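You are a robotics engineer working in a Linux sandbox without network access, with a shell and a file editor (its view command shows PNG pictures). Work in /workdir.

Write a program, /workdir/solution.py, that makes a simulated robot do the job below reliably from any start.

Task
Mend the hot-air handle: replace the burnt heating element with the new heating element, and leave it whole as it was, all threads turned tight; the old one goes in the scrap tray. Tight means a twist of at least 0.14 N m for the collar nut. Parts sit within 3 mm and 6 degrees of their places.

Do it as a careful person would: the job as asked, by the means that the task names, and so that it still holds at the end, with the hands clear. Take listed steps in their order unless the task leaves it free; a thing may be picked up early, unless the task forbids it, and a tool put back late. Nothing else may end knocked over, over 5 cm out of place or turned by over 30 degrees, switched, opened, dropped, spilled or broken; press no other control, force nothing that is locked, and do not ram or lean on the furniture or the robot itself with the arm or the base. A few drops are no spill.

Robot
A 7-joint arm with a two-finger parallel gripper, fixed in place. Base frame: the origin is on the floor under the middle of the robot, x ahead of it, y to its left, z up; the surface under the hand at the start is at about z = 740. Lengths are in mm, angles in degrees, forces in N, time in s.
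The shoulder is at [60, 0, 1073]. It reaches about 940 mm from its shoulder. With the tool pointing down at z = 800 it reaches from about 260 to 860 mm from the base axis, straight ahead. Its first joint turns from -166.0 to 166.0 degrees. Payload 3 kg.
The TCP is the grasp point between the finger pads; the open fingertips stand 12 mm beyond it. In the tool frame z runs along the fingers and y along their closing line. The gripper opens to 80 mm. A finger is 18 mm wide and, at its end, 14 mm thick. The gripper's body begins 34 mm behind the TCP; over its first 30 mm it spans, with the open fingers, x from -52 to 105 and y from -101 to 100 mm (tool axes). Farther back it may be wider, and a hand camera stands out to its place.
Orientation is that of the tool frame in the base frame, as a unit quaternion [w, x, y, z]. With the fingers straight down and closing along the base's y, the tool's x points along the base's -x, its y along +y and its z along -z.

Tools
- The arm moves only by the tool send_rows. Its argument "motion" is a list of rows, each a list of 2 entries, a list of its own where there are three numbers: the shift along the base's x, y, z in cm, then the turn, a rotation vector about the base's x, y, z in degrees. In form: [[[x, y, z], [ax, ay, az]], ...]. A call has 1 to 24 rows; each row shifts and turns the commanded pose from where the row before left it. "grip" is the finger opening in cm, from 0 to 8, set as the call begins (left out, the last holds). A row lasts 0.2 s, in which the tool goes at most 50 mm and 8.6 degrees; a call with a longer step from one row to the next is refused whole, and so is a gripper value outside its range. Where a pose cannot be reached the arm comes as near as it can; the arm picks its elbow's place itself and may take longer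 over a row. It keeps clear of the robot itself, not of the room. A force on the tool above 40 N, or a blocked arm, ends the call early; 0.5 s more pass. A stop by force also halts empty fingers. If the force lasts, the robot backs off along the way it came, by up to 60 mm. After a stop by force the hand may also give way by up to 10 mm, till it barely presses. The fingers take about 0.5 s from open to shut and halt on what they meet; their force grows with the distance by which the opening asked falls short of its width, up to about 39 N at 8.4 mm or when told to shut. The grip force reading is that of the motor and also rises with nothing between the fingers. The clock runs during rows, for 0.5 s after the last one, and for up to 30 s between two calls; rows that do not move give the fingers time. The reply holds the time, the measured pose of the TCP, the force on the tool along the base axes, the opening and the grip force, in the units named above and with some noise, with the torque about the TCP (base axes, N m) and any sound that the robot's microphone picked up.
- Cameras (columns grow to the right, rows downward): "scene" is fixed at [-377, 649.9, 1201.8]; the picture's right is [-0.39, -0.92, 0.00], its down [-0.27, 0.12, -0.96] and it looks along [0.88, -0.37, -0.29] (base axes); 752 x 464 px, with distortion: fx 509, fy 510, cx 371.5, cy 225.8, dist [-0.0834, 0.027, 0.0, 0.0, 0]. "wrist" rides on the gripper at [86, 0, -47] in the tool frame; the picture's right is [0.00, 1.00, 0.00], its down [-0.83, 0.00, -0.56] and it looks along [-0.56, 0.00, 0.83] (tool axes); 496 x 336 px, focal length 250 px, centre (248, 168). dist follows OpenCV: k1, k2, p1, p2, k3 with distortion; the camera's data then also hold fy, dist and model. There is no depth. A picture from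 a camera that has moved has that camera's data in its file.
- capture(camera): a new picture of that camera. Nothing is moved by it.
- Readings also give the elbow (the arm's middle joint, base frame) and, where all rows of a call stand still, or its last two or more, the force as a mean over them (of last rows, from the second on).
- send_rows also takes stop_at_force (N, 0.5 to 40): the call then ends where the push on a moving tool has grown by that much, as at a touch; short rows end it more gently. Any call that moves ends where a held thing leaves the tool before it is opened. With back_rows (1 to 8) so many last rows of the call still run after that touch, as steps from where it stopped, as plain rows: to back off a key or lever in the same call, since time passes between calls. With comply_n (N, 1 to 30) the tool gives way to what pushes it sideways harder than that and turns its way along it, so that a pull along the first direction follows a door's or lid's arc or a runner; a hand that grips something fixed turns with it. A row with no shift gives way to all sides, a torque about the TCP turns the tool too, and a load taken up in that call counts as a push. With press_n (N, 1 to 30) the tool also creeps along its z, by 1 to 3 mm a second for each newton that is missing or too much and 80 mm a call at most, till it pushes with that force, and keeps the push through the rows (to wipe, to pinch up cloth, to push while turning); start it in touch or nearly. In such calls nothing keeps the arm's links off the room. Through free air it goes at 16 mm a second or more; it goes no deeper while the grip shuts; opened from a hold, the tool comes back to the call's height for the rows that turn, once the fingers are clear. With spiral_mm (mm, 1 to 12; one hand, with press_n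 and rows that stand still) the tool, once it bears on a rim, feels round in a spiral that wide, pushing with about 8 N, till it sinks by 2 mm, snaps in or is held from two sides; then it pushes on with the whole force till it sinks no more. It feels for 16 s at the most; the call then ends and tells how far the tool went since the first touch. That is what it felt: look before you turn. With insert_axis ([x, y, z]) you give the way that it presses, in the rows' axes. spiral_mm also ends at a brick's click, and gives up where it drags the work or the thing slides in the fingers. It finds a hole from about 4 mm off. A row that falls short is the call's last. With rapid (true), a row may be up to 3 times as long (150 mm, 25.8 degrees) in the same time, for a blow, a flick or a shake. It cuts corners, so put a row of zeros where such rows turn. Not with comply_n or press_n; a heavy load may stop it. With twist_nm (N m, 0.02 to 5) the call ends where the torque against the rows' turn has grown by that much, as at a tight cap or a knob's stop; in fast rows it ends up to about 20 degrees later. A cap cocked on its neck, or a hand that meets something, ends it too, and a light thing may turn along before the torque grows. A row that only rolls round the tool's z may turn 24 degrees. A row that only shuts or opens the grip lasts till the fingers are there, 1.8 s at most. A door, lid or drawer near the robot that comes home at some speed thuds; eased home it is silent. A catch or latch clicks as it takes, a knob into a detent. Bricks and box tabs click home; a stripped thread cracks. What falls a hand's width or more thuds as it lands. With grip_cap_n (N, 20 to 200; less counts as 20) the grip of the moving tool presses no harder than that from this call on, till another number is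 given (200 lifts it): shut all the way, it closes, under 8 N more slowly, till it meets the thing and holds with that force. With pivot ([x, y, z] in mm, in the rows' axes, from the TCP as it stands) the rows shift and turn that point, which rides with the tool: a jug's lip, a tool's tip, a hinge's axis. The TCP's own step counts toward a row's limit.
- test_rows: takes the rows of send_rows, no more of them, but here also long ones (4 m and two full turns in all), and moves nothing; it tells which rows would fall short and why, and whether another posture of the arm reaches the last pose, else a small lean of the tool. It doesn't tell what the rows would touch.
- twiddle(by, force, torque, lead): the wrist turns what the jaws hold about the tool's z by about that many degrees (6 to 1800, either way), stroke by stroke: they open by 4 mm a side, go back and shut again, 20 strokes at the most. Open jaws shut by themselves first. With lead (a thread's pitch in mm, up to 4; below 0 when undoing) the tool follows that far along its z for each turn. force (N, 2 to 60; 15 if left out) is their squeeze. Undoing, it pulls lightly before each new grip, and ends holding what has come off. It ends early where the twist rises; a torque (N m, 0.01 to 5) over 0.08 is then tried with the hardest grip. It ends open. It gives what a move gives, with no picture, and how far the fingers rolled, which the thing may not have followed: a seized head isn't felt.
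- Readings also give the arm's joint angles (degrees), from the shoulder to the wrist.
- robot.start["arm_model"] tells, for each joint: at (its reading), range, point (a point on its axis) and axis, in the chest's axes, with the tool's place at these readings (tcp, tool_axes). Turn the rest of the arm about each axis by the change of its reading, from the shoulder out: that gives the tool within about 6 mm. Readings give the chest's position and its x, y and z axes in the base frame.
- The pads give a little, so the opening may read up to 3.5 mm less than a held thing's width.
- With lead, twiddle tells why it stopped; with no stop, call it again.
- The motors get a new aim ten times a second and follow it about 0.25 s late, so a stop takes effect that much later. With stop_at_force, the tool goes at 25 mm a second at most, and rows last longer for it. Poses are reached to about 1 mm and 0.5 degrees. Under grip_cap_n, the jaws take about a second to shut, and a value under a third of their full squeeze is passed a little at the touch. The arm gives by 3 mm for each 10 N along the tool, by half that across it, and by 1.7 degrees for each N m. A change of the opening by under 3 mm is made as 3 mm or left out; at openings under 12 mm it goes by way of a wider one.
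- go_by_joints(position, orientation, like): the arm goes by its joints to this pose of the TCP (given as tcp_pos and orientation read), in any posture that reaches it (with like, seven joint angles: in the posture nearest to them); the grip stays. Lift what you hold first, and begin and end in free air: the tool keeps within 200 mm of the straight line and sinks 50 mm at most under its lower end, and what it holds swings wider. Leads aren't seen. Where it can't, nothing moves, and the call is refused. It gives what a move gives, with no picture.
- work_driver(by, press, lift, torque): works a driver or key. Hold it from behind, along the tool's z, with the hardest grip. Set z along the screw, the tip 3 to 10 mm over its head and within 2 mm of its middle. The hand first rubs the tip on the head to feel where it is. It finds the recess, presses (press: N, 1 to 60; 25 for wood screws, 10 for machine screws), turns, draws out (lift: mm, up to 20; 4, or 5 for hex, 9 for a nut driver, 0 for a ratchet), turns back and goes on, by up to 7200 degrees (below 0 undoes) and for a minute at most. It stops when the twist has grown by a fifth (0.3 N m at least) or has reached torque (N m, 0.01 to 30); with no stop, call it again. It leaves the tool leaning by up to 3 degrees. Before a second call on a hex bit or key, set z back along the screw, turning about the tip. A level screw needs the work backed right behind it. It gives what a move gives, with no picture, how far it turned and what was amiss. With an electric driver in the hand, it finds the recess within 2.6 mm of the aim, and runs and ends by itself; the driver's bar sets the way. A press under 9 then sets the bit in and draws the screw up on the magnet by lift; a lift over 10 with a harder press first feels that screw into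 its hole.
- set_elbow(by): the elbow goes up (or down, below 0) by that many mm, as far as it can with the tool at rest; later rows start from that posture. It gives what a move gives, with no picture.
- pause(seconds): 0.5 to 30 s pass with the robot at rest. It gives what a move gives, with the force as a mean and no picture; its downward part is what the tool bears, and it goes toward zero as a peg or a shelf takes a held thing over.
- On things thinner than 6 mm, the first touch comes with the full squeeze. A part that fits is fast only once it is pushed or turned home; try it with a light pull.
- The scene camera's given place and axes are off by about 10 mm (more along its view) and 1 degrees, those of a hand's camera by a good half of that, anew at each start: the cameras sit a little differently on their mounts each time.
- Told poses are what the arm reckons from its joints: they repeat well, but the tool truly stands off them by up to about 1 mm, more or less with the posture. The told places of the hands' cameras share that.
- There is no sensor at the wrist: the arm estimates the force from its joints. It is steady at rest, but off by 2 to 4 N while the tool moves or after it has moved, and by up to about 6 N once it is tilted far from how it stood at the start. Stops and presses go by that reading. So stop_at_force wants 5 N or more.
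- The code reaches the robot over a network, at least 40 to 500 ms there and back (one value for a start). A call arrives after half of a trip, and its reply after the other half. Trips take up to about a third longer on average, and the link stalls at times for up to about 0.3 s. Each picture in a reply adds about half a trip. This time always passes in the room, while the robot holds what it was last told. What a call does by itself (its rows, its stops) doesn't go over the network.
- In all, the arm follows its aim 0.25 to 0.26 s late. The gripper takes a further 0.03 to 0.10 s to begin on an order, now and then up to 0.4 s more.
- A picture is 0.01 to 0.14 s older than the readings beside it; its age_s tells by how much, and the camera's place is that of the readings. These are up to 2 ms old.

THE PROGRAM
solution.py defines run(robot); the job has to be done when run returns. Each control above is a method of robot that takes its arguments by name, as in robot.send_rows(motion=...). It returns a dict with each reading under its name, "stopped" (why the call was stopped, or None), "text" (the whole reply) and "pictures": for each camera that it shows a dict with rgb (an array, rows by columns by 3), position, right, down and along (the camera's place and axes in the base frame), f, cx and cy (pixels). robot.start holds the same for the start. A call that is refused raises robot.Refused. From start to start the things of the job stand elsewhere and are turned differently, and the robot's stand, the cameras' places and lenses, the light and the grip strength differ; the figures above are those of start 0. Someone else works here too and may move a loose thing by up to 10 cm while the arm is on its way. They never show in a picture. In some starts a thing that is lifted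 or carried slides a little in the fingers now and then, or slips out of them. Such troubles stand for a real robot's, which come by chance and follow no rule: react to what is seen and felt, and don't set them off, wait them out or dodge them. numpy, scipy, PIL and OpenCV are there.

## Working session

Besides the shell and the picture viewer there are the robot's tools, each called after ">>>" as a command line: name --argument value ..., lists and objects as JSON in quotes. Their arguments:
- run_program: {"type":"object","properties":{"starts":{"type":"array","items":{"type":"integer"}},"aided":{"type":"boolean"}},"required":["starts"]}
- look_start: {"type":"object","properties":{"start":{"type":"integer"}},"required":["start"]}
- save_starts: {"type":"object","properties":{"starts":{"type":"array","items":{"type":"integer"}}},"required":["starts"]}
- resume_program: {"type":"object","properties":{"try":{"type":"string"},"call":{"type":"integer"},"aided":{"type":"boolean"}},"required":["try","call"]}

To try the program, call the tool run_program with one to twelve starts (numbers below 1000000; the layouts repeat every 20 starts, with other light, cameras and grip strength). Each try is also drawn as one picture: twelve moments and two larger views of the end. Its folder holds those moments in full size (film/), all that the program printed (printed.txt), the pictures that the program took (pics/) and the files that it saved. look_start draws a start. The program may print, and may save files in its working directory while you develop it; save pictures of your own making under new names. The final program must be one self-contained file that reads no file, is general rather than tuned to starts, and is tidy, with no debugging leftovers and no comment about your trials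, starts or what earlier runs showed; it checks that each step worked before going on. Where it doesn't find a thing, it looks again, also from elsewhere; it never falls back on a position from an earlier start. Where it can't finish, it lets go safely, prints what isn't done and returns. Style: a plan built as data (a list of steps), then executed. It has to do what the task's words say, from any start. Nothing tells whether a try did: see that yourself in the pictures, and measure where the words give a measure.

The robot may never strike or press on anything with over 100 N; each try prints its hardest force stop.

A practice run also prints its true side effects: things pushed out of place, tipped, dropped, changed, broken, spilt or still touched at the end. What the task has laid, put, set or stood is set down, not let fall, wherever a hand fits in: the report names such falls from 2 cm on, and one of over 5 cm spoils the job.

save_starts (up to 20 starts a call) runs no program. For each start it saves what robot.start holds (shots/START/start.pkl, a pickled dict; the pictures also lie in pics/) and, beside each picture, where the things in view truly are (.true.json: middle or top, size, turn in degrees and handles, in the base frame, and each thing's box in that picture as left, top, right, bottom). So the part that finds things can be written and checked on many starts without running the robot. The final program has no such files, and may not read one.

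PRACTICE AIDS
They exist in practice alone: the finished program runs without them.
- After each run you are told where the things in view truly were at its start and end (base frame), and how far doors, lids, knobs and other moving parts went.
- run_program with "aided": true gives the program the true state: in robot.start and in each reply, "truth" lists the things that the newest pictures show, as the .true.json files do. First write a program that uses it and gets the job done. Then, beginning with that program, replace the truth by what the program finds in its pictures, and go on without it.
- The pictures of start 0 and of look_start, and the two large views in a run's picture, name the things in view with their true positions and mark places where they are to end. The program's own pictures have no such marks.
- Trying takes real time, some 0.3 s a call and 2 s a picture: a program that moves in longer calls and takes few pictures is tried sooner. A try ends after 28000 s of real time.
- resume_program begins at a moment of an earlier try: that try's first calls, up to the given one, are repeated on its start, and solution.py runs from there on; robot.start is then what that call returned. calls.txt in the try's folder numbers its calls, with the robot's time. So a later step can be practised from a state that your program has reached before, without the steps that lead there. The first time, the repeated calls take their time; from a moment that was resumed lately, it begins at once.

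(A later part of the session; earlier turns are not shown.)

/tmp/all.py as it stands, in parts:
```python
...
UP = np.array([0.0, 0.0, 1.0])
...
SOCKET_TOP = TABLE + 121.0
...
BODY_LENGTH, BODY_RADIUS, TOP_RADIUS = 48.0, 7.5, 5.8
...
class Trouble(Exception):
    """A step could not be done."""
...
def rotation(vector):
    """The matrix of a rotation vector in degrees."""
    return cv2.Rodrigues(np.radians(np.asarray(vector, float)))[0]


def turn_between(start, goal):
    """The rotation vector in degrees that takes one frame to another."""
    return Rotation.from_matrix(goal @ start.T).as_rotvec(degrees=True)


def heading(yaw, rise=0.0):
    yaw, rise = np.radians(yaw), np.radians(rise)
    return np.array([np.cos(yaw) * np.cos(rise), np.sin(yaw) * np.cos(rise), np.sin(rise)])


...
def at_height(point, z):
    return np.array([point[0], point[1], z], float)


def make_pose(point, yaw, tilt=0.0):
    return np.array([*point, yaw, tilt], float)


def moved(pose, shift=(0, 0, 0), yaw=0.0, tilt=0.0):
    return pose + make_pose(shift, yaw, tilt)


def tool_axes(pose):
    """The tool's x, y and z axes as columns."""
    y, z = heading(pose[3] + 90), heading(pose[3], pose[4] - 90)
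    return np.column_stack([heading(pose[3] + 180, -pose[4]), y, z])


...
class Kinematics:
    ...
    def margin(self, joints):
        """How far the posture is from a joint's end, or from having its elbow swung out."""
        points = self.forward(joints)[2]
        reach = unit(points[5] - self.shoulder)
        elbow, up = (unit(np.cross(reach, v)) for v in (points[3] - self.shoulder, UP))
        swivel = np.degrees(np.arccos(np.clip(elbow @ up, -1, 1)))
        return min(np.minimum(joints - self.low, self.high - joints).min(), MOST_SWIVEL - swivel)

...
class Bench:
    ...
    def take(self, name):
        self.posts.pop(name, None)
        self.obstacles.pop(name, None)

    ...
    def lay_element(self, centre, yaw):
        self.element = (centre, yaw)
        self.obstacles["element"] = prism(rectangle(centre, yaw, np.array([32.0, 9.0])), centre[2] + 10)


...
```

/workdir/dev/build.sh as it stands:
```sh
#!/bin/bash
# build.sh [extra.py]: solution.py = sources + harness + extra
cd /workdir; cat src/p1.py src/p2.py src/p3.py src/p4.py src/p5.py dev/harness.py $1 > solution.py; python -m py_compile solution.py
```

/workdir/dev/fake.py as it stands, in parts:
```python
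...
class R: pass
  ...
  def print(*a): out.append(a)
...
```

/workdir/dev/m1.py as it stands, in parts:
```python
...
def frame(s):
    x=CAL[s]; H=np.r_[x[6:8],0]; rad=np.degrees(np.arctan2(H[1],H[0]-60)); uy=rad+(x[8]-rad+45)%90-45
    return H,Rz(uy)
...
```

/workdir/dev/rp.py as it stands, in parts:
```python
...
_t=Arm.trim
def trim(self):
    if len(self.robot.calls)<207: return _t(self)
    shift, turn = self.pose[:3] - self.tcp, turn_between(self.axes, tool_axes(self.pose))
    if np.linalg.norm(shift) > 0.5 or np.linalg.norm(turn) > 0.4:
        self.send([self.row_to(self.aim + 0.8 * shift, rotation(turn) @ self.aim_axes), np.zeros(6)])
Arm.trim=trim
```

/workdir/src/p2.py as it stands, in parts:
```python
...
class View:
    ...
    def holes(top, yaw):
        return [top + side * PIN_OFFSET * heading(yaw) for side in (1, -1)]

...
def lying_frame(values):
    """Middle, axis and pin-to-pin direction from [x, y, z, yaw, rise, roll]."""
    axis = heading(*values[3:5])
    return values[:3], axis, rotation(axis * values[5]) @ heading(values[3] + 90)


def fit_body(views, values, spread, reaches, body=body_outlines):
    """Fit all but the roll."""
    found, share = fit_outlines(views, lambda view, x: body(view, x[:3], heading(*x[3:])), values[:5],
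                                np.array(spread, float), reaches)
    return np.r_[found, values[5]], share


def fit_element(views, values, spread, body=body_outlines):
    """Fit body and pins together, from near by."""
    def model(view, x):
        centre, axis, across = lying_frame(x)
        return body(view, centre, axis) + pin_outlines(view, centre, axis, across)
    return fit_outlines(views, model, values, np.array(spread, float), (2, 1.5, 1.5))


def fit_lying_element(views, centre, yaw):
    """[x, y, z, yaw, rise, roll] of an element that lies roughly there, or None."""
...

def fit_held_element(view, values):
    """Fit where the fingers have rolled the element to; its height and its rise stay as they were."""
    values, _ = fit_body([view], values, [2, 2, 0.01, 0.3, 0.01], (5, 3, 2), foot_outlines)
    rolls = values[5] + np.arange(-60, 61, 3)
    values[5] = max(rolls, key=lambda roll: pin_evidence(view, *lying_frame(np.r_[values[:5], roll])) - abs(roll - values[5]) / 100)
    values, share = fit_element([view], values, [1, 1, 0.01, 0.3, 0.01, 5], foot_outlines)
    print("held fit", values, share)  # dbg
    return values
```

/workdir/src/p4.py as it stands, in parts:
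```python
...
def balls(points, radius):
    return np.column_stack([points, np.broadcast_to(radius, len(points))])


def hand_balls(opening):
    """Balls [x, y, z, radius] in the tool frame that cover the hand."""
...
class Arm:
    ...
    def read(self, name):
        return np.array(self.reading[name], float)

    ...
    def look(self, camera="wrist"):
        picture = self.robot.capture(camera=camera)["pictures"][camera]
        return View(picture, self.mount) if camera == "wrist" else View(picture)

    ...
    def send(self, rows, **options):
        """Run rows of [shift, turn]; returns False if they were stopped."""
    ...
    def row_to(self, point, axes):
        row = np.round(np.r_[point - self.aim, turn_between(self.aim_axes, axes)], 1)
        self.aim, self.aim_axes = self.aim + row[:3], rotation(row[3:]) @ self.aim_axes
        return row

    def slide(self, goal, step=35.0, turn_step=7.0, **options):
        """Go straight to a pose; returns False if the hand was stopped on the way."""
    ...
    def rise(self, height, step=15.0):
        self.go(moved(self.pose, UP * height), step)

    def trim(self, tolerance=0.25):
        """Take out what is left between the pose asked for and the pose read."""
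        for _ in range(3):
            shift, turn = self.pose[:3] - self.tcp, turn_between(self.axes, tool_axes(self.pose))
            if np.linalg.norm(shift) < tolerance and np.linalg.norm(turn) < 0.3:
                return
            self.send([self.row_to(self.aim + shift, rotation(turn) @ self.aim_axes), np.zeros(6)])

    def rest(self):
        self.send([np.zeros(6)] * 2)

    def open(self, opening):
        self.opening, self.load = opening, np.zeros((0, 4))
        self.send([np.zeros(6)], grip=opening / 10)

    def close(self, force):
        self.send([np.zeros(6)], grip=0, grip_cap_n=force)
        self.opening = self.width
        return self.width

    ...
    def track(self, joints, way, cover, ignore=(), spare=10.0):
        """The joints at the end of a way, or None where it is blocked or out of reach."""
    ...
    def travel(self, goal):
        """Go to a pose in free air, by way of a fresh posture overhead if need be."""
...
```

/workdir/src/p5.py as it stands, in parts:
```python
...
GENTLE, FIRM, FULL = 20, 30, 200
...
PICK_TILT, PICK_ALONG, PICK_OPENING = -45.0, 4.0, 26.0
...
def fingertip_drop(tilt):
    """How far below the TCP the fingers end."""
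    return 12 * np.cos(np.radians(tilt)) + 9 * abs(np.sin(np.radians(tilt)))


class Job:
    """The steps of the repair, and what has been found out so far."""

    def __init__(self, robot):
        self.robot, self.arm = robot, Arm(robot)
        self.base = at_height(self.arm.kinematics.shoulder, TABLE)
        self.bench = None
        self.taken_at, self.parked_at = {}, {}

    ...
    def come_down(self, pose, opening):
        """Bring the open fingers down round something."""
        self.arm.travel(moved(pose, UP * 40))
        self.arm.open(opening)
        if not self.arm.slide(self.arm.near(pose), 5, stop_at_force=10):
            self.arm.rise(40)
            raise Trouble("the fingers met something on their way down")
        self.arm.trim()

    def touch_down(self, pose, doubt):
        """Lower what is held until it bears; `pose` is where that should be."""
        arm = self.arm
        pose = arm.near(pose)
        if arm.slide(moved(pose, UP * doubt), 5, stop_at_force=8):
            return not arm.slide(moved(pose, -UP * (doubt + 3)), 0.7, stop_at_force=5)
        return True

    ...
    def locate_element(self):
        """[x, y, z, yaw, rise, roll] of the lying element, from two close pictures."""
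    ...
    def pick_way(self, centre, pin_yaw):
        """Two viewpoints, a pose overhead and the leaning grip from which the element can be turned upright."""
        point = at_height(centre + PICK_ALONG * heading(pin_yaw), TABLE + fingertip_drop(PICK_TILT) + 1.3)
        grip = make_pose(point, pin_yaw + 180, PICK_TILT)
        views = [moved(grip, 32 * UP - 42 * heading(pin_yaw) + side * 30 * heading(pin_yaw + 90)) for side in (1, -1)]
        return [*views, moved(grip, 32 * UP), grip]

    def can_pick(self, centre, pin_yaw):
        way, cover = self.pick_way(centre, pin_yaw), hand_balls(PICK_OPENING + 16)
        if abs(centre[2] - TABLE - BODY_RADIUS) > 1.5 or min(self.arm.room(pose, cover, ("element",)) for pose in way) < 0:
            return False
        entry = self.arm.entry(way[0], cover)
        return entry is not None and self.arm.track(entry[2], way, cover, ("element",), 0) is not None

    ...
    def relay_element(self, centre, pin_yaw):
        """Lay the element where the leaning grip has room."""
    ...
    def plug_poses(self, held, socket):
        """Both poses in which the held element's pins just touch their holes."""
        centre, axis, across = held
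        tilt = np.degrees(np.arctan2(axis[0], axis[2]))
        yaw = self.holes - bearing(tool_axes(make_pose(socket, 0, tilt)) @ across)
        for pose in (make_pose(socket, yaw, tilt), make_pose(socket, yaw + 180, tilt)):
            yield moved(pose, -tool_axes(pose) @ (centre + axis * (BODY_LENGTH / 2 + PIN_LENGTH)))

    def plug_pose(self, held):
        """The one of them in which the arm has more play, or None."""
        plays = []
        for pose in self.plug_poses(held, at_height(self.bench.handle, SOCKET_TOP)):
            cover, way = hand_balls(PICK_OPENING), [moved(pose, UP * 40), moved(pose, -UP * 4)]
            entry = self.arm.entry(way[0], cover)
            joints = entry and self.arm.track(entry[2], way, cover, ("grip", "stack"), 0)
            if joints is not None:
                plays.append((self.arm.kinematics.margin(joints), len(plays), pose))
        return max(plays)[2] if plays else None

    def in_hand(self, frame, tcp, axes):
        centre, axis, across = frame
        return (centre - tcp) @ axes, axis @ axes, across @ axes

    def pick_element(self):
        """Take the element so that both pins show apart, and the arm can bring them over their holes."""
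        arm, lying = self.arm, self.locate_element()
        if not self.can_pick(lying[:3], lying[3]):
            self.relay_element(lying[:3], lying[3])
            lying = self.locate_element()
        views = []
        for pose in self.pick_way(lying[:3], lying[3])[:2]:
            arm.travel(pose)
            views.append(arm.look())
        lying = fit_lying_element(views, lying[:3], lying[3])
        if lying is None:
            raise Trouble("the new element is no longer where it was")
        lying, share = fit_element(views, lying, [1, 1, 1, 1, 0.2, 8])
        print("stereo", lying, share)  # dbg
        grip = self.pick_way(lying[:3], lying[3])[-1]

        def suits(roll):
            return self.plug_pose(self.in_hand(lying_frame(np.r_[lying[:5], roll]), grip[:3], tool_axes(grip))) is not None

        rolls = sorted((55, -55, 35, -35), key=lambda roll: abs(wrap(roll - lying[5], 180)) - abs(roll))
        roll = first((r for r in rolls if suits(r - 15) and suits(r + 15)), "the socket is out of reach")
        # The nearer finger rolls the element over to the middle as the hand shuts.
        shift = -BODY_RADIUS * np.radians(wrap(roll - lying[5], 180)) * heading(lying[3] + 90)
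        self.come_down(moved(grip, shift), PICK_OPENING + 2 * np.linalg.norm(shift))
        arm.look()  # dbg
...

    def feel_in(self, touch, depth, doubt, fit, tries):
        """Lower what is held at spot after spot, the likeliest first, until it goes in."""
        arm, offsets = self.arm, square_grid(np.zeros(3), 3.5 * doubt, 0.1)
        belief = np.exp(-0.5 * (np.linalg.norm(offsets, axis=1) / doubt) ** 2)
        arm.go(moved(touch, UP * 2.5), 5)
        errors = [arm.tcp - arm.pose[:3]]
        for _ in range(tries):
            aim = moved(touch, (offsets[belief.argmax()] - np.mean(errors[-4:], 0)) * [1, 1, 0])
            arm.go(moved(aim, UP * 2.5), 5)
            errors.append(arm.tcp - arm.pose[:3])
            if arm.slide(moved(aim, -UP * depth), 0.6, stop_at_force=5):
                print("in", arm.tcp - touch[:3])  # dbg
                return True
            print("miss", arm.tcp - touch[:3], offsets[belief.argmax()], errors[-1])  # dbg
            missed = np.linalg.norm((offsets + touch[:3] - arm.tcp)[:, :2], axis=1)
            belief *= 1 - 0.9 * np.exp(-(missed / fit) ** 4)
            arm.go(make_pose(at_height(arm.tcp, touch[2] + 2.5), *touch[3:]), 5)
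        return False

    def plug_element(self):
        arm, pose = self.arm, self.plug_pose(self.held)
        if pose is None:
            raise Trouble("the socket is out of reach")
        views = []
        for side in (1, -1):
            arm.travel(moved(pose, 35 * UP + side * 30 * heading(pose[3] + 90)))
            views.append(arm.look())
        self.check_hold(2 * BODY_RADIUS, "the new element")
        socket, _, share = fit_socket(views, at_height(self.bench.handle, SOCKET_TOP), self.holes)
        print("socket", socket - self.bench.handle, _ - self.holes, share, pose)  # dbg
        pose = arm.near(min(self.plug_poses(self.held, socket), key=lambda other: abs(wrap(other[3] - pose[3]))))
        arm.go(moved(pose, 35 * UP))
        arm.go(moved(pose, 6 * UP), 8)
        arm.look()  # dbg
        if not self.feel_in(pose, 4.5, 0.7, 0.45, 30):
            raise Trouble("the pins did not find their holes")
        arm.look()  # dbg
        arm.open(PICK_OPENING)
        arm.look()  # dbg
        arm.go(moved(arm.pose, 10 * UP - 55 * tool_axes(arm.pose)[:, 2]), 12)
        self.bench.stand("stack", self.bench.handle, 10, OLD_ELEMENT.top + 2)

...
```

```bash
cd /workdir; python - <<'E'
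p='src/p4.py'; s=open(p).read()
i=s.index('    def trim('); j=s.index('    def rest(')
s=s[:i]+'''    def trim(self):
        """Take out most of what is left between the pose asked for and the pose read."""
        shift, turn = self.pose[:3] - self.tcp, turn_between(self.axes, tool_axes(self.pose))
        if 0.5 < np.linalg.norm(shift) < 8 and np.linalg.norm(turn) < 3:
            self.send([self.row_to(self.aim + 0.8 * shift, rotation(turn) @ self.aim_axes), np.zeros(6)])

'''+s[j:]
open(p,'w').write(s)
p='src/p2.py'; s=open(p).read()
i=s.index('def fit_held_element')
s=s[:i]+'''def fit_held_element(view, values):
    """Fit where the fingers have shifted the element to; its height and its turn stay as they were."""
    values, _ = fit_body([view], values, [2, 2, 0.01, 0.3, 0.01], (5, 3, 2), foot_outlines)
    print("held roll", fit_element([view], values, [1, 1, 0.01, 0.3, 0.01, 5], foot_outlines))  # dbg
    return fit_element([view], values, [1, 1, 0.01, 0.3, 0.01, 0.01], foot_outlines)
'''
open(p,'w').write(s)
p='src/p5.py'; s=open(p).read()
i=s.index('    def plug_pose(self, held):'); j=s.index('    def feel_in(')
s=s[:i]+'''    def plug_pose(self, held):
        """How much play the arm has in the better of them, and that pose."""
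        plays = [(0, 0, None)]
        for pose in self.plug_poses(held, at_height(self.bench.handle, SOCKET_TOP)):
            cover, way = hand_balls(PICK_OPENING), [moved(pose, UP * 40), moved(pose, -UP * 4)]
            entry = self.arm.entry(way[0], cover)
            joints = entry and self.arm.track(entry[2], way, cover, ("grip", "stack"), 0)
            if joints is not None:
                plays.append((self.arm.kinematics.margin(joints), len(plays), pose))
        return max(plays)[::2]

    def measure_element(self, lying):
        """Measure the element from the posture in which it is gripped."""
        views = []
        for pose in self.pick_way(lying[:3], lying[3])[:2]:
            self.arm.travel(pose)
            views.append(self.arm.look())
        lying = fit_lying_element(views, lying[:3], lying[3])
        if lying is None:
            raise Trouble("the new element is no longer where it was")
        lying, share = fit_element(views, lying, [1, 1, 1, 1, 0.2, 8])
        print("stereo", lying, share)  # dbg
        self.bench.lay_element(lying[:3], lying[3])
        return lying

    def roll_element(self, lying, angle):
        """Roll the element about its axis under the shut fingertips."""
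        arm, way = self.arm, -BODY_RADIUS * np.radians(angle) * heading(lying[3] + 90)
        pose = make_pose(lying[:3] - way / 2 + UP * (BODY_RADIUS + fingertip_drop(PICK_TILT)), lying[3] + 180, PICK_TILT)
        arm.travel(moved(pose, UP * 20))
        arm.close(GENTLE)
        if self.touch_down(pose, 3):
            print("roll touch", arm.tcp - pose[:3])  # dbg
            arm.slide(moved(arm.pose, -UP * 1.5))
            arm.slide(moved(arm.pose, 2 * way), 2)
        arm.rise(20, 3)
        arm.open(PICK_OPENING)
        return lying + np.r_[way, 0, 0, angle]

    def pick_element(self):
        """Take the element so that the arm can bring its pins over their holes."""
        arm, lying = self.arm, self.locate_element()
        if not self.can_pick(lying[:3], lying[3]):
            self.relay_element(lying[:3], lying[3])
            lying = self.locate_element()

        def play(angle):
            grip = self.pick_way(lying[:3], lying[3])[-1]
            return self.plug_pose(in_hand(lying + np.r_[[0] * 5, angle], grip[:3], tool_axes(grip)))[0]

        for _ in range(3):
            lying = self.measure_element(lying)
            print("play", play(0))  # dbg
            if min(play(-5), play(5)) > 16:
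                break
            lying = self.roll_element(lying, max((35, -35, 55, -55, 80, -80), key=lambda a: min(play(a - 12), play(a + 12), 30)))
        self.come_down(self.pick_way(lying[:3], lying[3])[-1], PICK_OPENING)
        self.grip(2 * BODY_RADIUS, FULL, "the new element")
        lying, share = fit_held_element(arm.look(), lying)
        self.held = in_hand(lying, arm.tcp, arm.axes)
        print("held", lying, share, *self.held)  # dbg
        self.bench.take("element")
        arm.rise(40, 8)
        arm.look()  # dbg
        arm.load = balls(self.held[0] + np.outer([-24, 0, 24], self.held[1]), 10)

'''+s[j:]
s=s.replace("arm, pose = self.arm, self.plug_pose(self.held)","arm, pose = self.arm, self.plug_pose(self.held)[1]")
s=s.replace('''class Job:''','''def in_hand(lying, tcp, axes):
    """The element's middle, axis and pin-to-pin direction in the tool frame."""
    centre, axis, across = lying_frame(lying)
    return (centre - tcp) @ axes, axis @ axes, across @ axes


class Job:''')
s=s.replace('''        self.arm.travel(moved(pose, UP * 40))
        self.arm.open(opening)
''','''        self.arm.travel(moved(pose, UP * 50))
        self.arm.open(opening)
        self.arm.look()  # dbg
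''')
s=s.replace("hand_balls(PICK_OPENING + 16)","hand_balls(PICK_OPENING + 4)")
open(p,'w').write(s)
E
bash dev/build.sh
```

```text
(no output)
```

>>> run_program --starts '[0,1,2,3,4,5]' --aided true

```text
start 0: the program ran to its end; ended at 60 s after 30 calls; force stops 0; side effects: none; picture: runs/024_start0/film.png
truly, at the start (base frame, mm): steel barrel middle [327.0, 426.0, 896.0], turned -45.0 degrees; new heating element middle [224.0, 421.0, 747.0], turned 5.0 degrees; collar nut middle [327.0, 426.0, 856.0], turned -45.0 degrees; scrap top [454.0, 408.0, 744.0], turned -48.0 degrees; new screen middle [449.0, 194.0, 752.0], turned -45.0 degrees; washer middle [376.0, 151.0, 752.0], turned -45.0 degrees; washer middle [346.0, 181.0, 752.0], turned -45.0 degrees; washer middle [406.0, 122.0, 752.0], turned -45.0 degrees
truly, at the end (base frame, mm): steel barrel middle [327.0, 426.0, 896.0], turned -45.0 degrees; new heating element middle [224.0, 421.0, 747.0], turned 5.0 degrees; collar nut middle [327.0, 426.0, 857.0], turned 93.0 degrees; scrap tray middle [454.0, 408.0, 754.0], turned -48.0 degrees; parts mat middle [365.0, 554.0, 752.0], turned -39.0 degrees; washer middle [346.0, 181.0, 752.0], turned -45.0 degrees; open smartphone middle [512.0, 257.0, 754.0], turned -45.0 degrees; leaflet middle [552.0, 586.0, 873.0], turned -44.0 degrees; parts mat middle [486.0, 231.0, 745.0], turned -45.0 degrees; new screen middle [449.0, 194.0, 752.0], turned -45.0 degrees; washer middle [376.0, 151.0, 752.0], turned -45.0 degrees
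Stopped: the hand did not get where it was sent (None). Not done: unscrew the collar nut; lift off the barrel with the nut; stand the barrel aside; lift off the sleeve; stand the sleeve aside; pull out the burnt element; lay the burnt element in the scrap tray; look how the socket's holes lie; pick up the new element; set its pins in the socket; press it home; put the sleeve back; put the barrel back; screw the collar nut tight.

start 1: the program ran to its end; ended at 256 s after 154 calls; force stops 0; side effects: none; picture: runs/024_start1/film.png
truly, at the start (base frame, mm): steel barrel middle [256.0, 496.0, 896.0], turned -45.0 degrees; new heating element middle [206.0, 676.0, 747.0], turned -149.0 degrees; collar nut middle [256.0, 496.0, 856.0], turned -45.0 degrees; open smartphone middle [441.0, 328.0, 754.0], turned -45.0 degrees; new screen middle [378.0, 265.0, 752.0], turned -45.0 degrees; parts mat middle [415.0, 302.0, 745.0], turned -45.0 degrees; red silicone pad middle [504.0, 391.0, 753.0], turned -45.0 degrees; end fence middle [430.0, 139.0, 750.0], turned 135.0 degrees; washer middle [365.0, 163.0, 752.0], turned -45.0 degrees; washer middle [335.0, 192.0, 752.0], turned -45.0 degrees
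truly, at the end (base frame, mm): mica sleeve middle [101.0, 383.0, 767.0], turned 45.0 degrees; steel barrel middle [228.0, 341.0, 778.0], turned -45.0 degrees; new heating element middle [206.0, 676.0, 747.0], turned -149.0 degrees; collar nut middle [227.0, 341.0, 749.0], turned -23.0 degrees; burnt heating element middle [365.0, 461.0, 752.0], turned -42.0 degrees; parts mat middle [172.0, 585.0, 752.0], turned -57.0 degrees; leaflet middle [469.0, 652.0, 873.0], turned -43.0 degrees; power button middle [14.0, 871.0, 751.0], turned -45.0 degrees; scrap tray middle [370.0, 464.0, 754.0], turned -41.0 degrees; lamp reflector middle [115.0, 955.0, 749.0], turned -45.0 degrees; cell strap middle [23.0, 945.0, 752.0], turned -45.0 degrees; charge display middle [82.0, 987.0, 749.0], turned -45.0 degrees; parts mat middle [64.0, 986.0, 745.0], turned -45.0 degrees; power bank board middle [42.0, 1027.0, 756.0], turned -45.0 degrees; power bank lid middle [132.0, 1054.0, 765.0], turned -45.0 degrees; red silicone pad middle [504.0, 391.0, 753.0], turned -45.0 degrees
Stopped: a place is out of the arm's reach. Not done: pick up the new element; set its pins in the socket; press it home; put the sleeve back; put the barrel back; screw the collar nut tight.

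start 2: the program ran to its end; ended at 456 s after 290 calls; force stops 0; side effects: ha element is still touched; picture: runs/024_start2/film.png
truly, at the start (base frame, mm): steel barrel middle [256.0, 567.0, 896.0], turned -45.0 degrees; new heating element middle [314.0, 636.0, 747.0], turned 89.0 degrees; collar nut middle [256.0, 567.0, 856.0], turned -45.0 degrees; scrap top [382.0, 548.0, 744.0], turned -47.0 degrees; new screen middle [378.0, 336.0, 752.0], turned -45.0 degrees; open smartphone middle [441.0, 399.0, 754.0], turned -45.0 degrees; parts mat middle [415.0, 373.0, 745.0], turned -45.0 degrees; washer middle [305.0, 293.0, 752.0], turned -45.0 degrees; washer middle [335.0, 263.0, 752.0], turned -45.0 degrees; washer middle [276.0, 322.0, 752.0], turned -45.0 degrees; washer middle [365.0, 233.0, 752.0], turned -45.0 degrees
truly, at the end (base frame, mm): mica sleeve middle [129.0, 425.0, 767.0], turned 45.0 degrees; steel barrel middle [228.0, 411.0, 778.0], turned -45.0 degrees; new heating element middle [254.0, 567.0, 890.0], turned -52.0 degrees; collar nut middle [228.0, 411.0, 749.0], turned -25.0 degrees; burnt heating element middle [377.0, 546.0, 752.0], turned -47.0 degrees; scrap top [382.0, 548.0, 744.0], turned -47.0 degrees; scrap tray middle [382.0, 548.0, 754.0], turned -47.0 degrees; parts mat middle [297.0, 752.0, 752.0], turned -72.0 degrees; open smartphone middle [441.0, 399.0, 754.0], turned -45.0 degrees; washer middle [276.0, 322.0, 752.0], turned -45.0 degrees; parts mat middle [415.0, 373.0, 745.0], turned -45.0 degrees; new screen middle [378.0, 336.0, 752.0], turned -45.0 degrees; red silicone pad middle [504.0, 462.0, 753.0], turned -45.0 degrees; leaflet middle [514.0, 763.0, 873.0], turned -44.0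 degrees; washer middle [305.0, 293.0, 752.0], turned -45.0 degrees; washer middle [335.0, 263.0, 752.0], turned -45.0 degrees
Stopped: the pins did not find their holes. Not done: set its pins in the socket; press it home; put the sleeve back; put the barrel back; screw the collar nut tight.

start 3: the program ran to its end; ended at 494 s after 292 calls; force stops 0; side effects: ha element is still touched; picture: runs/024_start3/film.png
truly, at the start (base frame, mm): steel barrel middle [256.0, 496.0, 896.0], turned -45.0 degrees; new heating element middle [277.0, 635.0, 747.0], turned 138.0 degrees; collar nut middle [256.0, 496.0, 856.0], turned -45.0 degrees; scrap top [368.0, 467.0, 744.0], turned -36.0 degrees; washer middle [365.0, 163.0, 752.0], turned -45.0 degrees; end fence middle [430.0, 139.0, 750.0], turned 135.0 degrees; washer middle [335.0, 192.0, 752.0], turned -45.0 degrees; washer middle [305.0, 222.0, 752.0], turned -45.0 degrees; new screen middle [378.0, 265.0, 752.0], turned -45.0 degrees; clamp bar middle [486.0, 40.0, 745.0], turned 45.0 degrees; washer middle [276.0, 252.0, 752.0], turned -45.0 degrees; clamp bar middle [528.0, 83.0, 745.0], turned 45.0 degrees
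truly, at the end (base frame, mm): mica sleeve middle [101.0, 382.0, 767.0], turned 45.0 degrees; steel barrel middle [228.0, 340.0, 778.0], turned -45.0 degrees; new heating element middle [255.0, 498.0, 890.0], turned -37.0 degrees; collar nut middle [228.0, 340.0, 749.0], turned -25.0 degrees; burnt heating element middle [364.0, 462.0, 752.0], turned -37.0 degrees; scrap tray middle [368.0, 467.0, 754.0], turned -36.0 degrees; parts mat middle [191.0, 597.0, 752.0], turned -32.0 degrees; leaflet middle [486.0, 667.0, 873.0], turned -42.0 degrees; open smartphone middle [441.0, 328.0, 754.0], turned -45.0 degrees; washer middle [276.0, 252.0, 752.0], turned -45.0 degrees; parts mat middle [415.0, 302.0, 745.0], turned -45.0 degrees; new screen middle [378.0, 265.0, 752.0], turned -45.0 degrees; red silicone pad middle [504.0, 391.0, 753.0], turned -45.0 degrees; washer middle [305.0, 222.0, 752.0], turned -45.0 degrees; washer middle [335.0, 192.0, 752.0], turned -45.0 degrees; washer middle [365.0, 163.0, 752.0], turned -45.0 degrees
Stopped: the pins did not find their holes. Not done: set its pins in the socket; press it home; put the sleeve back; put the barrel back; screw the collar nut tight.

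start 4: the program ran to its end; ended at 245 s after 107 calls; force stops 0; side effects: none; picture: runs/024_start4/film.png
truly, at the start (base frame, mm): steel barrel middle [326.0, 638.0, 896.0], turned -45.0 degrees; new heating element middle [280.0, 733.0, 748.0], turned 39.0 degrees; collar nut middle [326.0, 638.0, 856.0], turned -45.0 degrees; scrap top [437.0, 608.0, 744.0], turned -47.0 degrees
truly, at the end (base frame, mm): steel barrel middle [326.0, 638.0, 896.0], turned -45.0 degrees; new heating element middle [280.0, 733.0, 748.0], turned 39.0 degrees; collar nut middle [327.0, 638.0, 860.0], turned 4.0 degrees; scrap top [437.0, 608.0, 744.0], turned -47.0 degrees; scrap tray middle [437.0, 608.0, 754.0], turned -47.0 degrees; parts mat middle [321.0, 767.0, 752.0], turned -47.0 degrees; leaflet middle [553.0, 796.0, 873.0], turned -44.0 degrees; open smartphone middle [512.0, 470.0, 754.0], turned -45.0 degrees; red silicone pad middle [575.0, 533.0, 753.0], turned -45.0 degrees; parts mat middle [486.0, 444.0, 745.0], turned -45.0 degrees; new screen middle [449.0, 407.0, 752.0], turned -45.0 degrees; washer middle [346.0, 393.0, 752.0], turned -45.0 degrees
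Stopped: the hand did not get where it was sent (None). Not done: unscrew the collar nut; lift off the barrel with the nut; stand the barrel aside; lift off the sleeve; stand the sleeve aside; pull out the burnt element; lay the burnt element in the scrap tray; look how the socket's holes lie; pick up the new element; set its pins in the socket; press it home; put the sleeve back; put the barrel back; screw the collar nut tight.

start 5: the program ran to its end; ended at 602 s after 329 calls; force stops 0; side effects: none; picture: runs/024_start5/film.png
truly, at the start (base frame, mm): steel barrel middle [291.0, 532.0, 896.0], turned -45.0 degrees; new heating element middle [361.0, 666.0, 749.0], turned -121.0 degrees; collar nut middle [291.0, 532.0, 856.0], turned -45.0 degrees; scrap top [405.0, 496.0, 744.0], turned -42.0 degrees; end fence middle [465.0, 174.0, 750.0], turned 135.0 degrees
truly, at the end (base frame, mm): steel barrel middle [291.0, 532.0, 896.0], turned -45.0 degrees; collar nut middle [291.0, 532.0, 856.0], turned -27.0 degrees; burnt heating element middle [399.0, 489.0, 752.0], turned -42.0 degrees; scrap top [405.0, 496.0, 744.0], turned -42.0 degrees; scrap tray middle [405.0, 496.0, 754.0], turned -42.0 degrees; washer middle [311.0, 287.0, 752.0], turned -45.0 degrees; new screen middle [414.0, 301.0, 752.0], turned -45.0 degrees; open smartphone middle [477.0, 363.0, 754.0], turned -45.0 degrees; parts mat middle [450.0, 337.0, 745.0], turned -45.0 degrees; washer middle [341.0, 257.0, 752.0], turned -45.0 degrees; parts mat middle [323.0, 703.0, 752.0], turned -32.0 degrees; red silicone pad middle [540.0, 426.0, 753.0], turned -45.0 degrees; washer middle [371.0, 228.0, 752.0], turned -45.0 degrees; washer middle [400.0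, 198.0, 752.0], turned -45.0 degrees; leaflet middle [535.0, 725.0, 873.0], turned -43.0 degrees; end fence middle [465.0, 174.0, 750.0], turned 135.0 degrees
```

```bash
cd /workdir; wc -l src/*.py; cat src/p1.py src/p4.py
```

```text
  170 src/p1.py
  241 src/p2.py
  187 src/p3.py
  217 src/p4.py
  574 src/p5.py
 1389 total
"""Replace the burnt heating element of a hot-air handle.

Lengths are in mm, angles in degrees, forces in N. A pose of the hand is
[x, y, z, yaw, tilt]: the wrist camera faces the heading `yaw`, and the fingers
lean from straight down toward that heading by `tilt`.
"""
import itertools
import warnings
from collections import namedtuple

import cv2
import numpy as np
from scipy.ndimage import distance_transform_edt, map_coordinates
from scipy.optimize import least_squares
from scipy.spatial.transform import Rotation

UP = np.array([0.0, 0.0, 1.0])
TABLE = 740.0
TRAVEL_HEIGHT = 1070.0

# The handle, as heights above the floor and radii.
PLATE_TOP, PLATE_HALF = TABLE + 6.8, 47.7
SHOULDER = TABLE + 118.0
SOCKET_TOP = TABLE + 121.0
NUT_TOP, NUT_RADIUS, NUT_PITCH = TABLE + 125.0, 18.8, 1.5
NOZZLE_TOP, BORE_RADIUS = TABLE + 194.0, 3.85

# The heating element: a ceramic body with two pins at its foot.
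BODY_LENGTH, BODY_RADIUS, TOP_RADIUS = 48.0, 7.5, 5.8
PIN_LENGTH, PIN_OFFSET, PIN_RADIUS, HOLE_RADIUS = 7.0, 4.0, 1.05, 1.3

TRAY_HALF, TRAY_TOP, TRAY_FLOOR = np.array([60.0, 42.5]), TABLE + 28.0, TABLE + 4.0
CARD_SLOPE, CARD_TOP = 60.0, TABLE + 270.0


class Trouble(Exception):
    """A step could not be done."""


# ---------------------------------------------------------------- geometry

def unit(vector):
    vector = np.asarray(vector, float)
    return vector / np.linalg.norm(vector, axis=-1, keepdims=True)


def rotation(vector):
    """The matrix of a rotation vector in degrees."""
    return cv2.Rodrigues(np.radians(np.asarray(vector, float)))[0]


def turn_between(start, goal):
    """The rotation vector in degrees that takes one frame to another."""
    return Rotation.from_matrix(goal @ start.T).as_rotvec(degrees=True)


def heading(yaw, rise=0.0):
    yaw, rise = np.radians(yaw), np.radians(rise)
    return np.array([np.cos(yaw) * np.cos(rise), np.sin(yaw) * np.cos(rise), np.sin(rise)])


def bearing(vector):
    return np.degrees(np.arctan2(vector[1], vector[0]))


def wrap(angle, period=360.0):
    return (angle + period / 2) % period - period / 2


def at_height(point, z):
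    return np.array([point[0], point[1], z], float)


def make_pose(point, yaw, tilt=0.0):
    return np.array([*point, yaw, tilt], float)


def moved(pose, shift=(0, 0, 0), yaw=0.0, tilt=0.0):
    return pose + make_pose(shift, yaw, tilt)


def tool_axes(pose):
    """The tool's x, y and z axes as columns."""
    y, z = heading(pose[3] + 90), heading(pose[3], pose[4] - 90)
    return np.column_stack([heading(pose[3] + 180, -pose[4]), y, z])


def steps_between(start, goal, step, turn_step):
    """Evenly spaced poses after `start`, up to and including `goal`."""
    way = goal - start
    count = max(np.linalg.norm(way[:3]) / step, np.linalg.norm(way[3:]) / turn_step, 1)
    return np.linspace(start, goal, int(np.ceil(count - 1e-6)) + 1)[1:]


def lattice(*ranges):
    return np.array(list(itertools.product(*ranges)), float)


def square_grid(centre, reach, step):
    line = np.arange(-reach, reach + step / 2, step)
    return lattice(line, line, [0]) + centre


# Balls on the forearm: along it from the wrist, along the wrist's axis, radius.
FOREARM = np.array([(0, -8, 52), (0, 35, 58), (0, 80, 58), (-55, 95, 38), (-100, 88, 38), (-140, 78, 38),
                    (-180, 50, 52), (-220, 0, 62), (-280, 0, 65), (-340, 0, 80)], float)
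MOST_SWIVEL = 42.0


class Kinematics:
    """The arm's joints, from the model given at the start."""

    def __init__(self, start):
        model = start["arm_model"]
        chest, origin = np.array(start["chest axes"]).T, np.array(start["chest position"])
        self.zero = np.array(model["at"])
        self.low, self.high = np.array(model["range"]).T
        self.low[3] = max(self.low[3], 28)  # the elbow is stretched out at about this angle
        self.points = np.array(model["point"]) @ chest.T + origin
        self.axes = unit(np.array(model["axis"]) @ chest.T)
        self.tcp = chest @ model["tcp"] + origin
        self.tool = Rotation.from_matrix(chest @ np.array(model["tool_axes"]).T).as_matrix()
        self.shoulder = self.points[1]

    def forward(self, joints):
        """The TCP, the tool's axes, and a point and the axis of every joint."""
        turn, shift, points, axes = np.eye(3), np.zeros(3), [], []
        for point, axis, angle in zip(self.points, self.axes, joints - self.zero):
            points.append(turn @ point + shift)
            axes.append(turn @ axis)
            turn = turn @ rotation(axis * angle)
            shift = points[-1] - turn @ point
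        return turn @ self.tcp + shift, turn @ self.tool, np.array(points), np.array(axes)

    def solve(self, pose, joints, rounds=8):
        """The joints nearest to the given ones that reach the pose, or None."""
        goal = tool_axes(pose)
        for _ in range(rounds):
            tcp, tool, points, axes = self.forward(joints)
            error = np.r_[(pose[:3] - tcp) / 300, cv2.Rodrigues(goal @ tool.T)[0].ravel()]
            if np.linalg.norm(error) < 0.003:
                return joints
            jacobian = np.vstack([np.cross(axes, tcp - points).T / 300, axes.T])
            change = np.degrees(jacobian.T @ np.linalg.solve(jacobian @ jacobian.T + 1e-4 * np.eye(6), error))
            joints = np.clip(joints + change * min(1, 15 / np.abs(change).max()), self.low, self.high)
        return None

    def upright_posture(self, pose):
        """Elbow-up joints for a pose with the fingers straight down, or None."""
        facing = bearing(pose[:3] - self.shoulder)
        middle = (self.low[6] + self.high[6]) / 2
        roll = middle + wrap(facing - pose[3] - middle)
        return self.solve(pose, np.array([facing, 0, 0, 110, 0, 80, roll]), 40)

    def margin(self, joints):
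        """How far the posture is from a joint's end, or from having its elbow swung out."""
        points = self.forward(joints)[2]
        reach = unit(points[5] - self.shoulder)
        elbow, up = (unit(np.cross(reach, v)) for v in (points[3] - self.shoulder, UP))
        swivel = np.degrees(np.arccos(np.clip(elbow @ up, -1, 1)))
        return min(np.minimum(joints - self.low, self.high - joints).min(), MOST_SWIVEL - swivel)

    def links(self, joints):
        """Balls [x, y, z, radius] that cover the forearm and the wrist."""
        tcp, tool, points, axes = self.forward(joints)
        forearm = points[5] + FOREARM[:, :1] * axes[4] + FOREARM[:, 1:2] * axes[5]
        housing = tcp - np.outer([165, 205, 240], tool[:, 2])
        return np.column_stack([np.vstack([forearm, housing]), np.r_[FOREARM[:, 2], 48, 48, 48]])


# ---------------------------------------------------------------- the arm

CAMERA_PLACE, CAMERA_AXIS = np.array([86.0, 0.0, -47.0]), unit([-0.56, 0.0, 0.83])
JOINT_MARGIN = 7.0


def balls(points, radius):
    return np.column_stack([points, np.broadcast_to(radius, len(points))])


def hand_balls(opening):
    """Balls [x, y, z, radius] in the tool frame that cover the hand."""
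    finger = np.vstack([balls(lattice([-9, -3, 3, 9], [0, 7, 14], [12, 5, -2, -10]), 1.0),
                        balls(lattice([-10, 0, 10], [0, 10, 20], [-20]), 3.0),
                        balls(lattice([-10, 0, 10], [0, 14, 27], [-32]), 3.0)]) + [0, opening / 2, 0, 0]
    along = np.linspace(-100, 100, 17)
    body = np.vstack([lattice([-24, 0, 24], along, [-34]), lattice([-32, 32], along, [-55, -78, -100]),
                      lattice([0], [-101, 101], [-55, -78, -100]), lattice([-52, -40], [-17, 0, 17], [-45, -66, -87]),
                      lattice([70, 88, 105], [-13, 13], [-36, -54, -72]), lattice([50, 70], [-10, 10], [-70, -110])])
    flange = [[0, 0, -120, 56], [45, 45, -122, 28], [0, 65, -122, 28], [0, -90, -110, 22], [38, 0, -88, 12]]
    return np.vstack([finger, finger * [1, -1, 1, 1], balls(body, 5.0), flange])


class Arm:
    """Moves the hand along ways that are checked against the joints and the bench."""

    def __init__(self, robot):
        self.robot, self.kinematics = robot, Kinematics(robot.start)
        self.reading, self.sounds = robot.start, []
        self.bench, self.mount = None, np.zeros(6)
        self.pose = np.zeros(5)
        self.opening, self.load = 80.0, np.zeros((0, 4))
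        self.take_over()

    # ---- readings

    def read(self, name):
        return np.array(self.reading[name], float)

    @property
    def tcp(self):
        return self.read("tcp_pos")

    @property
    def axes(self):
        return Rotation.from_quat(np.roll(self.read("orientation"), -1)).as_matrix()

    @property
    def width(self):
        return self.reading["gripper_width"]

    @property
    def lift(self):
        """The upward force on the hand."""
        return self.reading["ft_force"][2]

    def take_over(self):
        """Aim at where the hand is."""
        self.aim, self.aim_axes = self.tcp, self.axes
        yaw = self.pose[3] + wrap(bearing(self.axes[:, 1]) - 90 - self.pose[3])
        self.pose = make_pose(self.tcp, yaw, np.degrees(np.arctan2(self.axes[:, 2] @ heading(yaw), -self.axes[2, 2])))

    def look(self, camera="wrist"):
        picture = self.robot.capture(camera=camera)["pictures"][camera]
        return View(picture, self.mount) if camera == "wrist" else View(picture)

    # ---- plain moves

    def send(self, rows, **options):
        """Run rows of [shift, turn]; returns False if they were stopped."""
        motion = [[[float(x) / 10 for x in row[:3]], [float(x) for x in row[3:]]] for row in rows]
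        self.reading = self.robot.send_rows(motion=motion, **options)
        self.sounds.append(str(self.reading.get("heard") or ""))
        if self.reading["stopped"]:
            self.take_over()
        return not self.reading["stopped"]

    def row_to(self, point, axes):
        row = np.round(np.r_[point - self.aim, turn_between(self.aim_axes, axes)], 1)
        self.aim, self.aim_axes = self.aim + row[:3], rotation(row[3:]) @ self.aim_axes
        return row

    def slide(self, goal, step=35.0, turn_step=7.0, **options):
        """Go straight to a pose; returns False if the hand was stopped on the way."""
        poses = list(steps_between(self.pose, goal, step, turn_step)) + [goal]
        for first in range(0, len(poses), 24):
            rows = [self.row_to(pose[:3], tool_axes(pose)) for pose in poses[first:first + 24]]
            self.pose = poses[first + len(rows) - 1].copy()
            if not self.send(rows, **options):
                return False
        return True

    def go(self, goal, step=35.0, **options):
        """Go straight to a pose where nothing should be in the way."""
        if (not self.slide(goal, step, **options) or np.linalg.norm(self.tcp - goal[:3]) > 8
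                or np.linalg.norm(turn_between(self.axes, tool_axes(goal))) > 3):
            self.take_over()
            raise Trouble(f"the hand did not get where it was sent ({self.reading['stopped']})")

    def rise(self, height, step=15.0):
        self.go(moved(self.pose, UP * height), step)

    def trim(self):
        """Take out most of what is left between the pose asked for and the pose read."""
        shift, turn = self.pose[:3] - self.tcp, turn_between(self.axes, tool_axes(self.pose))
        if 0.5 < np.linalg.norm(shift) < 8 and np.linalg.norm(turn) < 3:
            self.send([self.row_to(self.aim + 0.8 * shift, rotation(turn) @ self.aim_axes), np.zeros(6)])

    def rest(self):
        self.send([np.zeros(6)] * 2)

    def open(self, opening):
        self.opening, self.load = opening, np.zeros((0, 4))
        self.send([np.zeros(6)], grip=opening / 10)

    def close(self, force):
        self.send([np.zeros(6)], grip=0, grip_cap_n=force)
        self.opening = self.width
        return self.width

    # ---- planned moves

    def room(self, pose, cover, ignore=(), joints=None):
        """The least gap between the bench and the given balls on the hand."""
        placed = balls(pose[:3] + cover[:, :3] @ tool_axes(pose).T, cover[:, 3])
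        if joints is not None:
            placed = np.vstack([placed, self.kinematics.links(joints)])
        gaps = placed[:, 2] - TABLE
        if self.bench is not None:
            gaps = np.minimum(gaps, self.bench.clearance(placed[:, :3], ignore))
        return (gaps - placed[:, 3]).min()

    def track(self, joints, way, cover, ignore=(), spare=10.0):
        """The joints at the end of a way, or None where it is blocked or out of reach."""
        for start, goal in zip(way, way[1:]):
            straight_up = goal[2] > start[2] and np.allclose(np.delete(goal - start, 2), 0)
            for pose in steps_between(start, goal, 20, 7):
                joints = self.kinematics.solve(pose, joints)
                if joints is None or self.kinematics.margin(joints) < JOINT_MARGIN:
                    return None
                needed = min(spare, 0.2 * np.linalg.norm(pose - way[0]), 0.2 * np.linalg.norm(pose - way[-1]))
                if not straight_up and self.room(pose, cover, ignore, joints) < needed:
                    return None
        return joints

    def find_way(self, start, joints, goal, cover):
        """The lowest way between two poses and the joints at its end, or None."""
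        goal = make_pose(goal[:3], start[3] + wrap(goal[3] - start[3]), goal[4])
        low = min(start[2], goal[2])
        for height in sorted({min(low + lift, TRAVEL_HEIGHT) for lift in (0, 40, 90, 150, 220, 330)}):
            way = [start] + [moved(end, UP * (height - end[2])) for end in (start, goal) if end[2] < height] + [goal]
            end_joints = self.track(joints, way, cover)
            if end_joints is not None:
                return way, end_joints
        return None

    def overhead(self, pose):
        """A pose with the fingers down, above everything and near the given one."""
        offset = (pose[:3] - self.kinematics.shoulder) * [1, 1, 0]
        point = self.kinematics.shoulder + unit(offset) * np.clip(np.linalg.norm(offset), 420, 680)
        return make_pose(at_height(point, TRAVEL_HEIGHT), pose[3])

    def entry(self, goal, cover):
        """An overhead pose with its joints from which the goal is reached, and the joints there; or None."""
        for twist in (0, 50, -50):
            top = moved(self.overhead(goal), yaw=twist)
            joints = self.kinematics.upright_posture(top)
            if joints is None or self.kinematics.margin(joints) < JOINT_MARGIN:
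                continue
            end_joints = self.track(joints, [top, goal], cover[:1] * 0 - [0, 0, 0, 1e3])
            found = end_joints is not None and self.find_way(top, joints, goal, cover)
            if found:
                return top, joints, found[1]
        return None

    def travel(self, goal):
        """Go to a pose in free air, by way of a fresh posture overhead if need be."""
        cover = np.vstack([hand_balls(self.opening), self.load])
        if self.follow(goal, cover):
            return
        entry = self.entry(goal, cover)
        if entry is None:
            raise Trouble("a place is out of the arm's reach")
        if self.pose[2] < TRAVEL_HEIGHT - 5 and not self.follow(self.overhead(self.pose), cover):
            self.rise(min(80, TRAVEL_HEIGHT - self.pose[2]))
            self.go(self.overhead(self.pose))
        self.change_posture(*entry[:2])
        if not self.follow(goal, cover):
            raise Trouble("no free way was found")

    def follow(self, goal, cover):
        found = self.find_way(self.pose, self.read("joint angles"), goal, cover)
        for pose in found[0][1:] if found else ():
            self.go(pose)
        return bool(found)

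    def change_posture(self, pose, joints, halvings=2):
        quaternion = np.roll(Rotation.from_matrix(tool_axes(pose)).as_quat(), 1)
        try:
            self.reading = self.robot.go_by_joints(position=pose[:3].tolist(), orientation=quaternion.tolist(), like=joints.tolist())
        except self.robot.Refused as refusal:
            if not halvings:
                raise Trouble(f"the arm could not change its posture ({refusal})") from None
            middle = (self.read("joint angles") + joints) / 2
            tcp, tool, _, _ = self.kinematics.forward(middle)
            self.change_posture(self.overhead(make_pose(tcp, bearing(tool[:, 1]) - 90)), middle, halvings - 1)
            return self.change_posture(pose, joints, halvings - 1)
        self.pose, self.aim, self.aim_axes = pose.copy(), pose[:3].copy(), tool_axes(pose)
        if self.reading["stopped"]:
            self.take_over()
            raise Trouble(f"the arm was stopped ({self.reading['stopped']})")

    def near(self, pose):
        """The same pose, with its yaw counted from the hand's."""
        return make_pose(pose[:3], self.pose[3] + wrap(pose[3] - self.pose[3]), pose[4])
```

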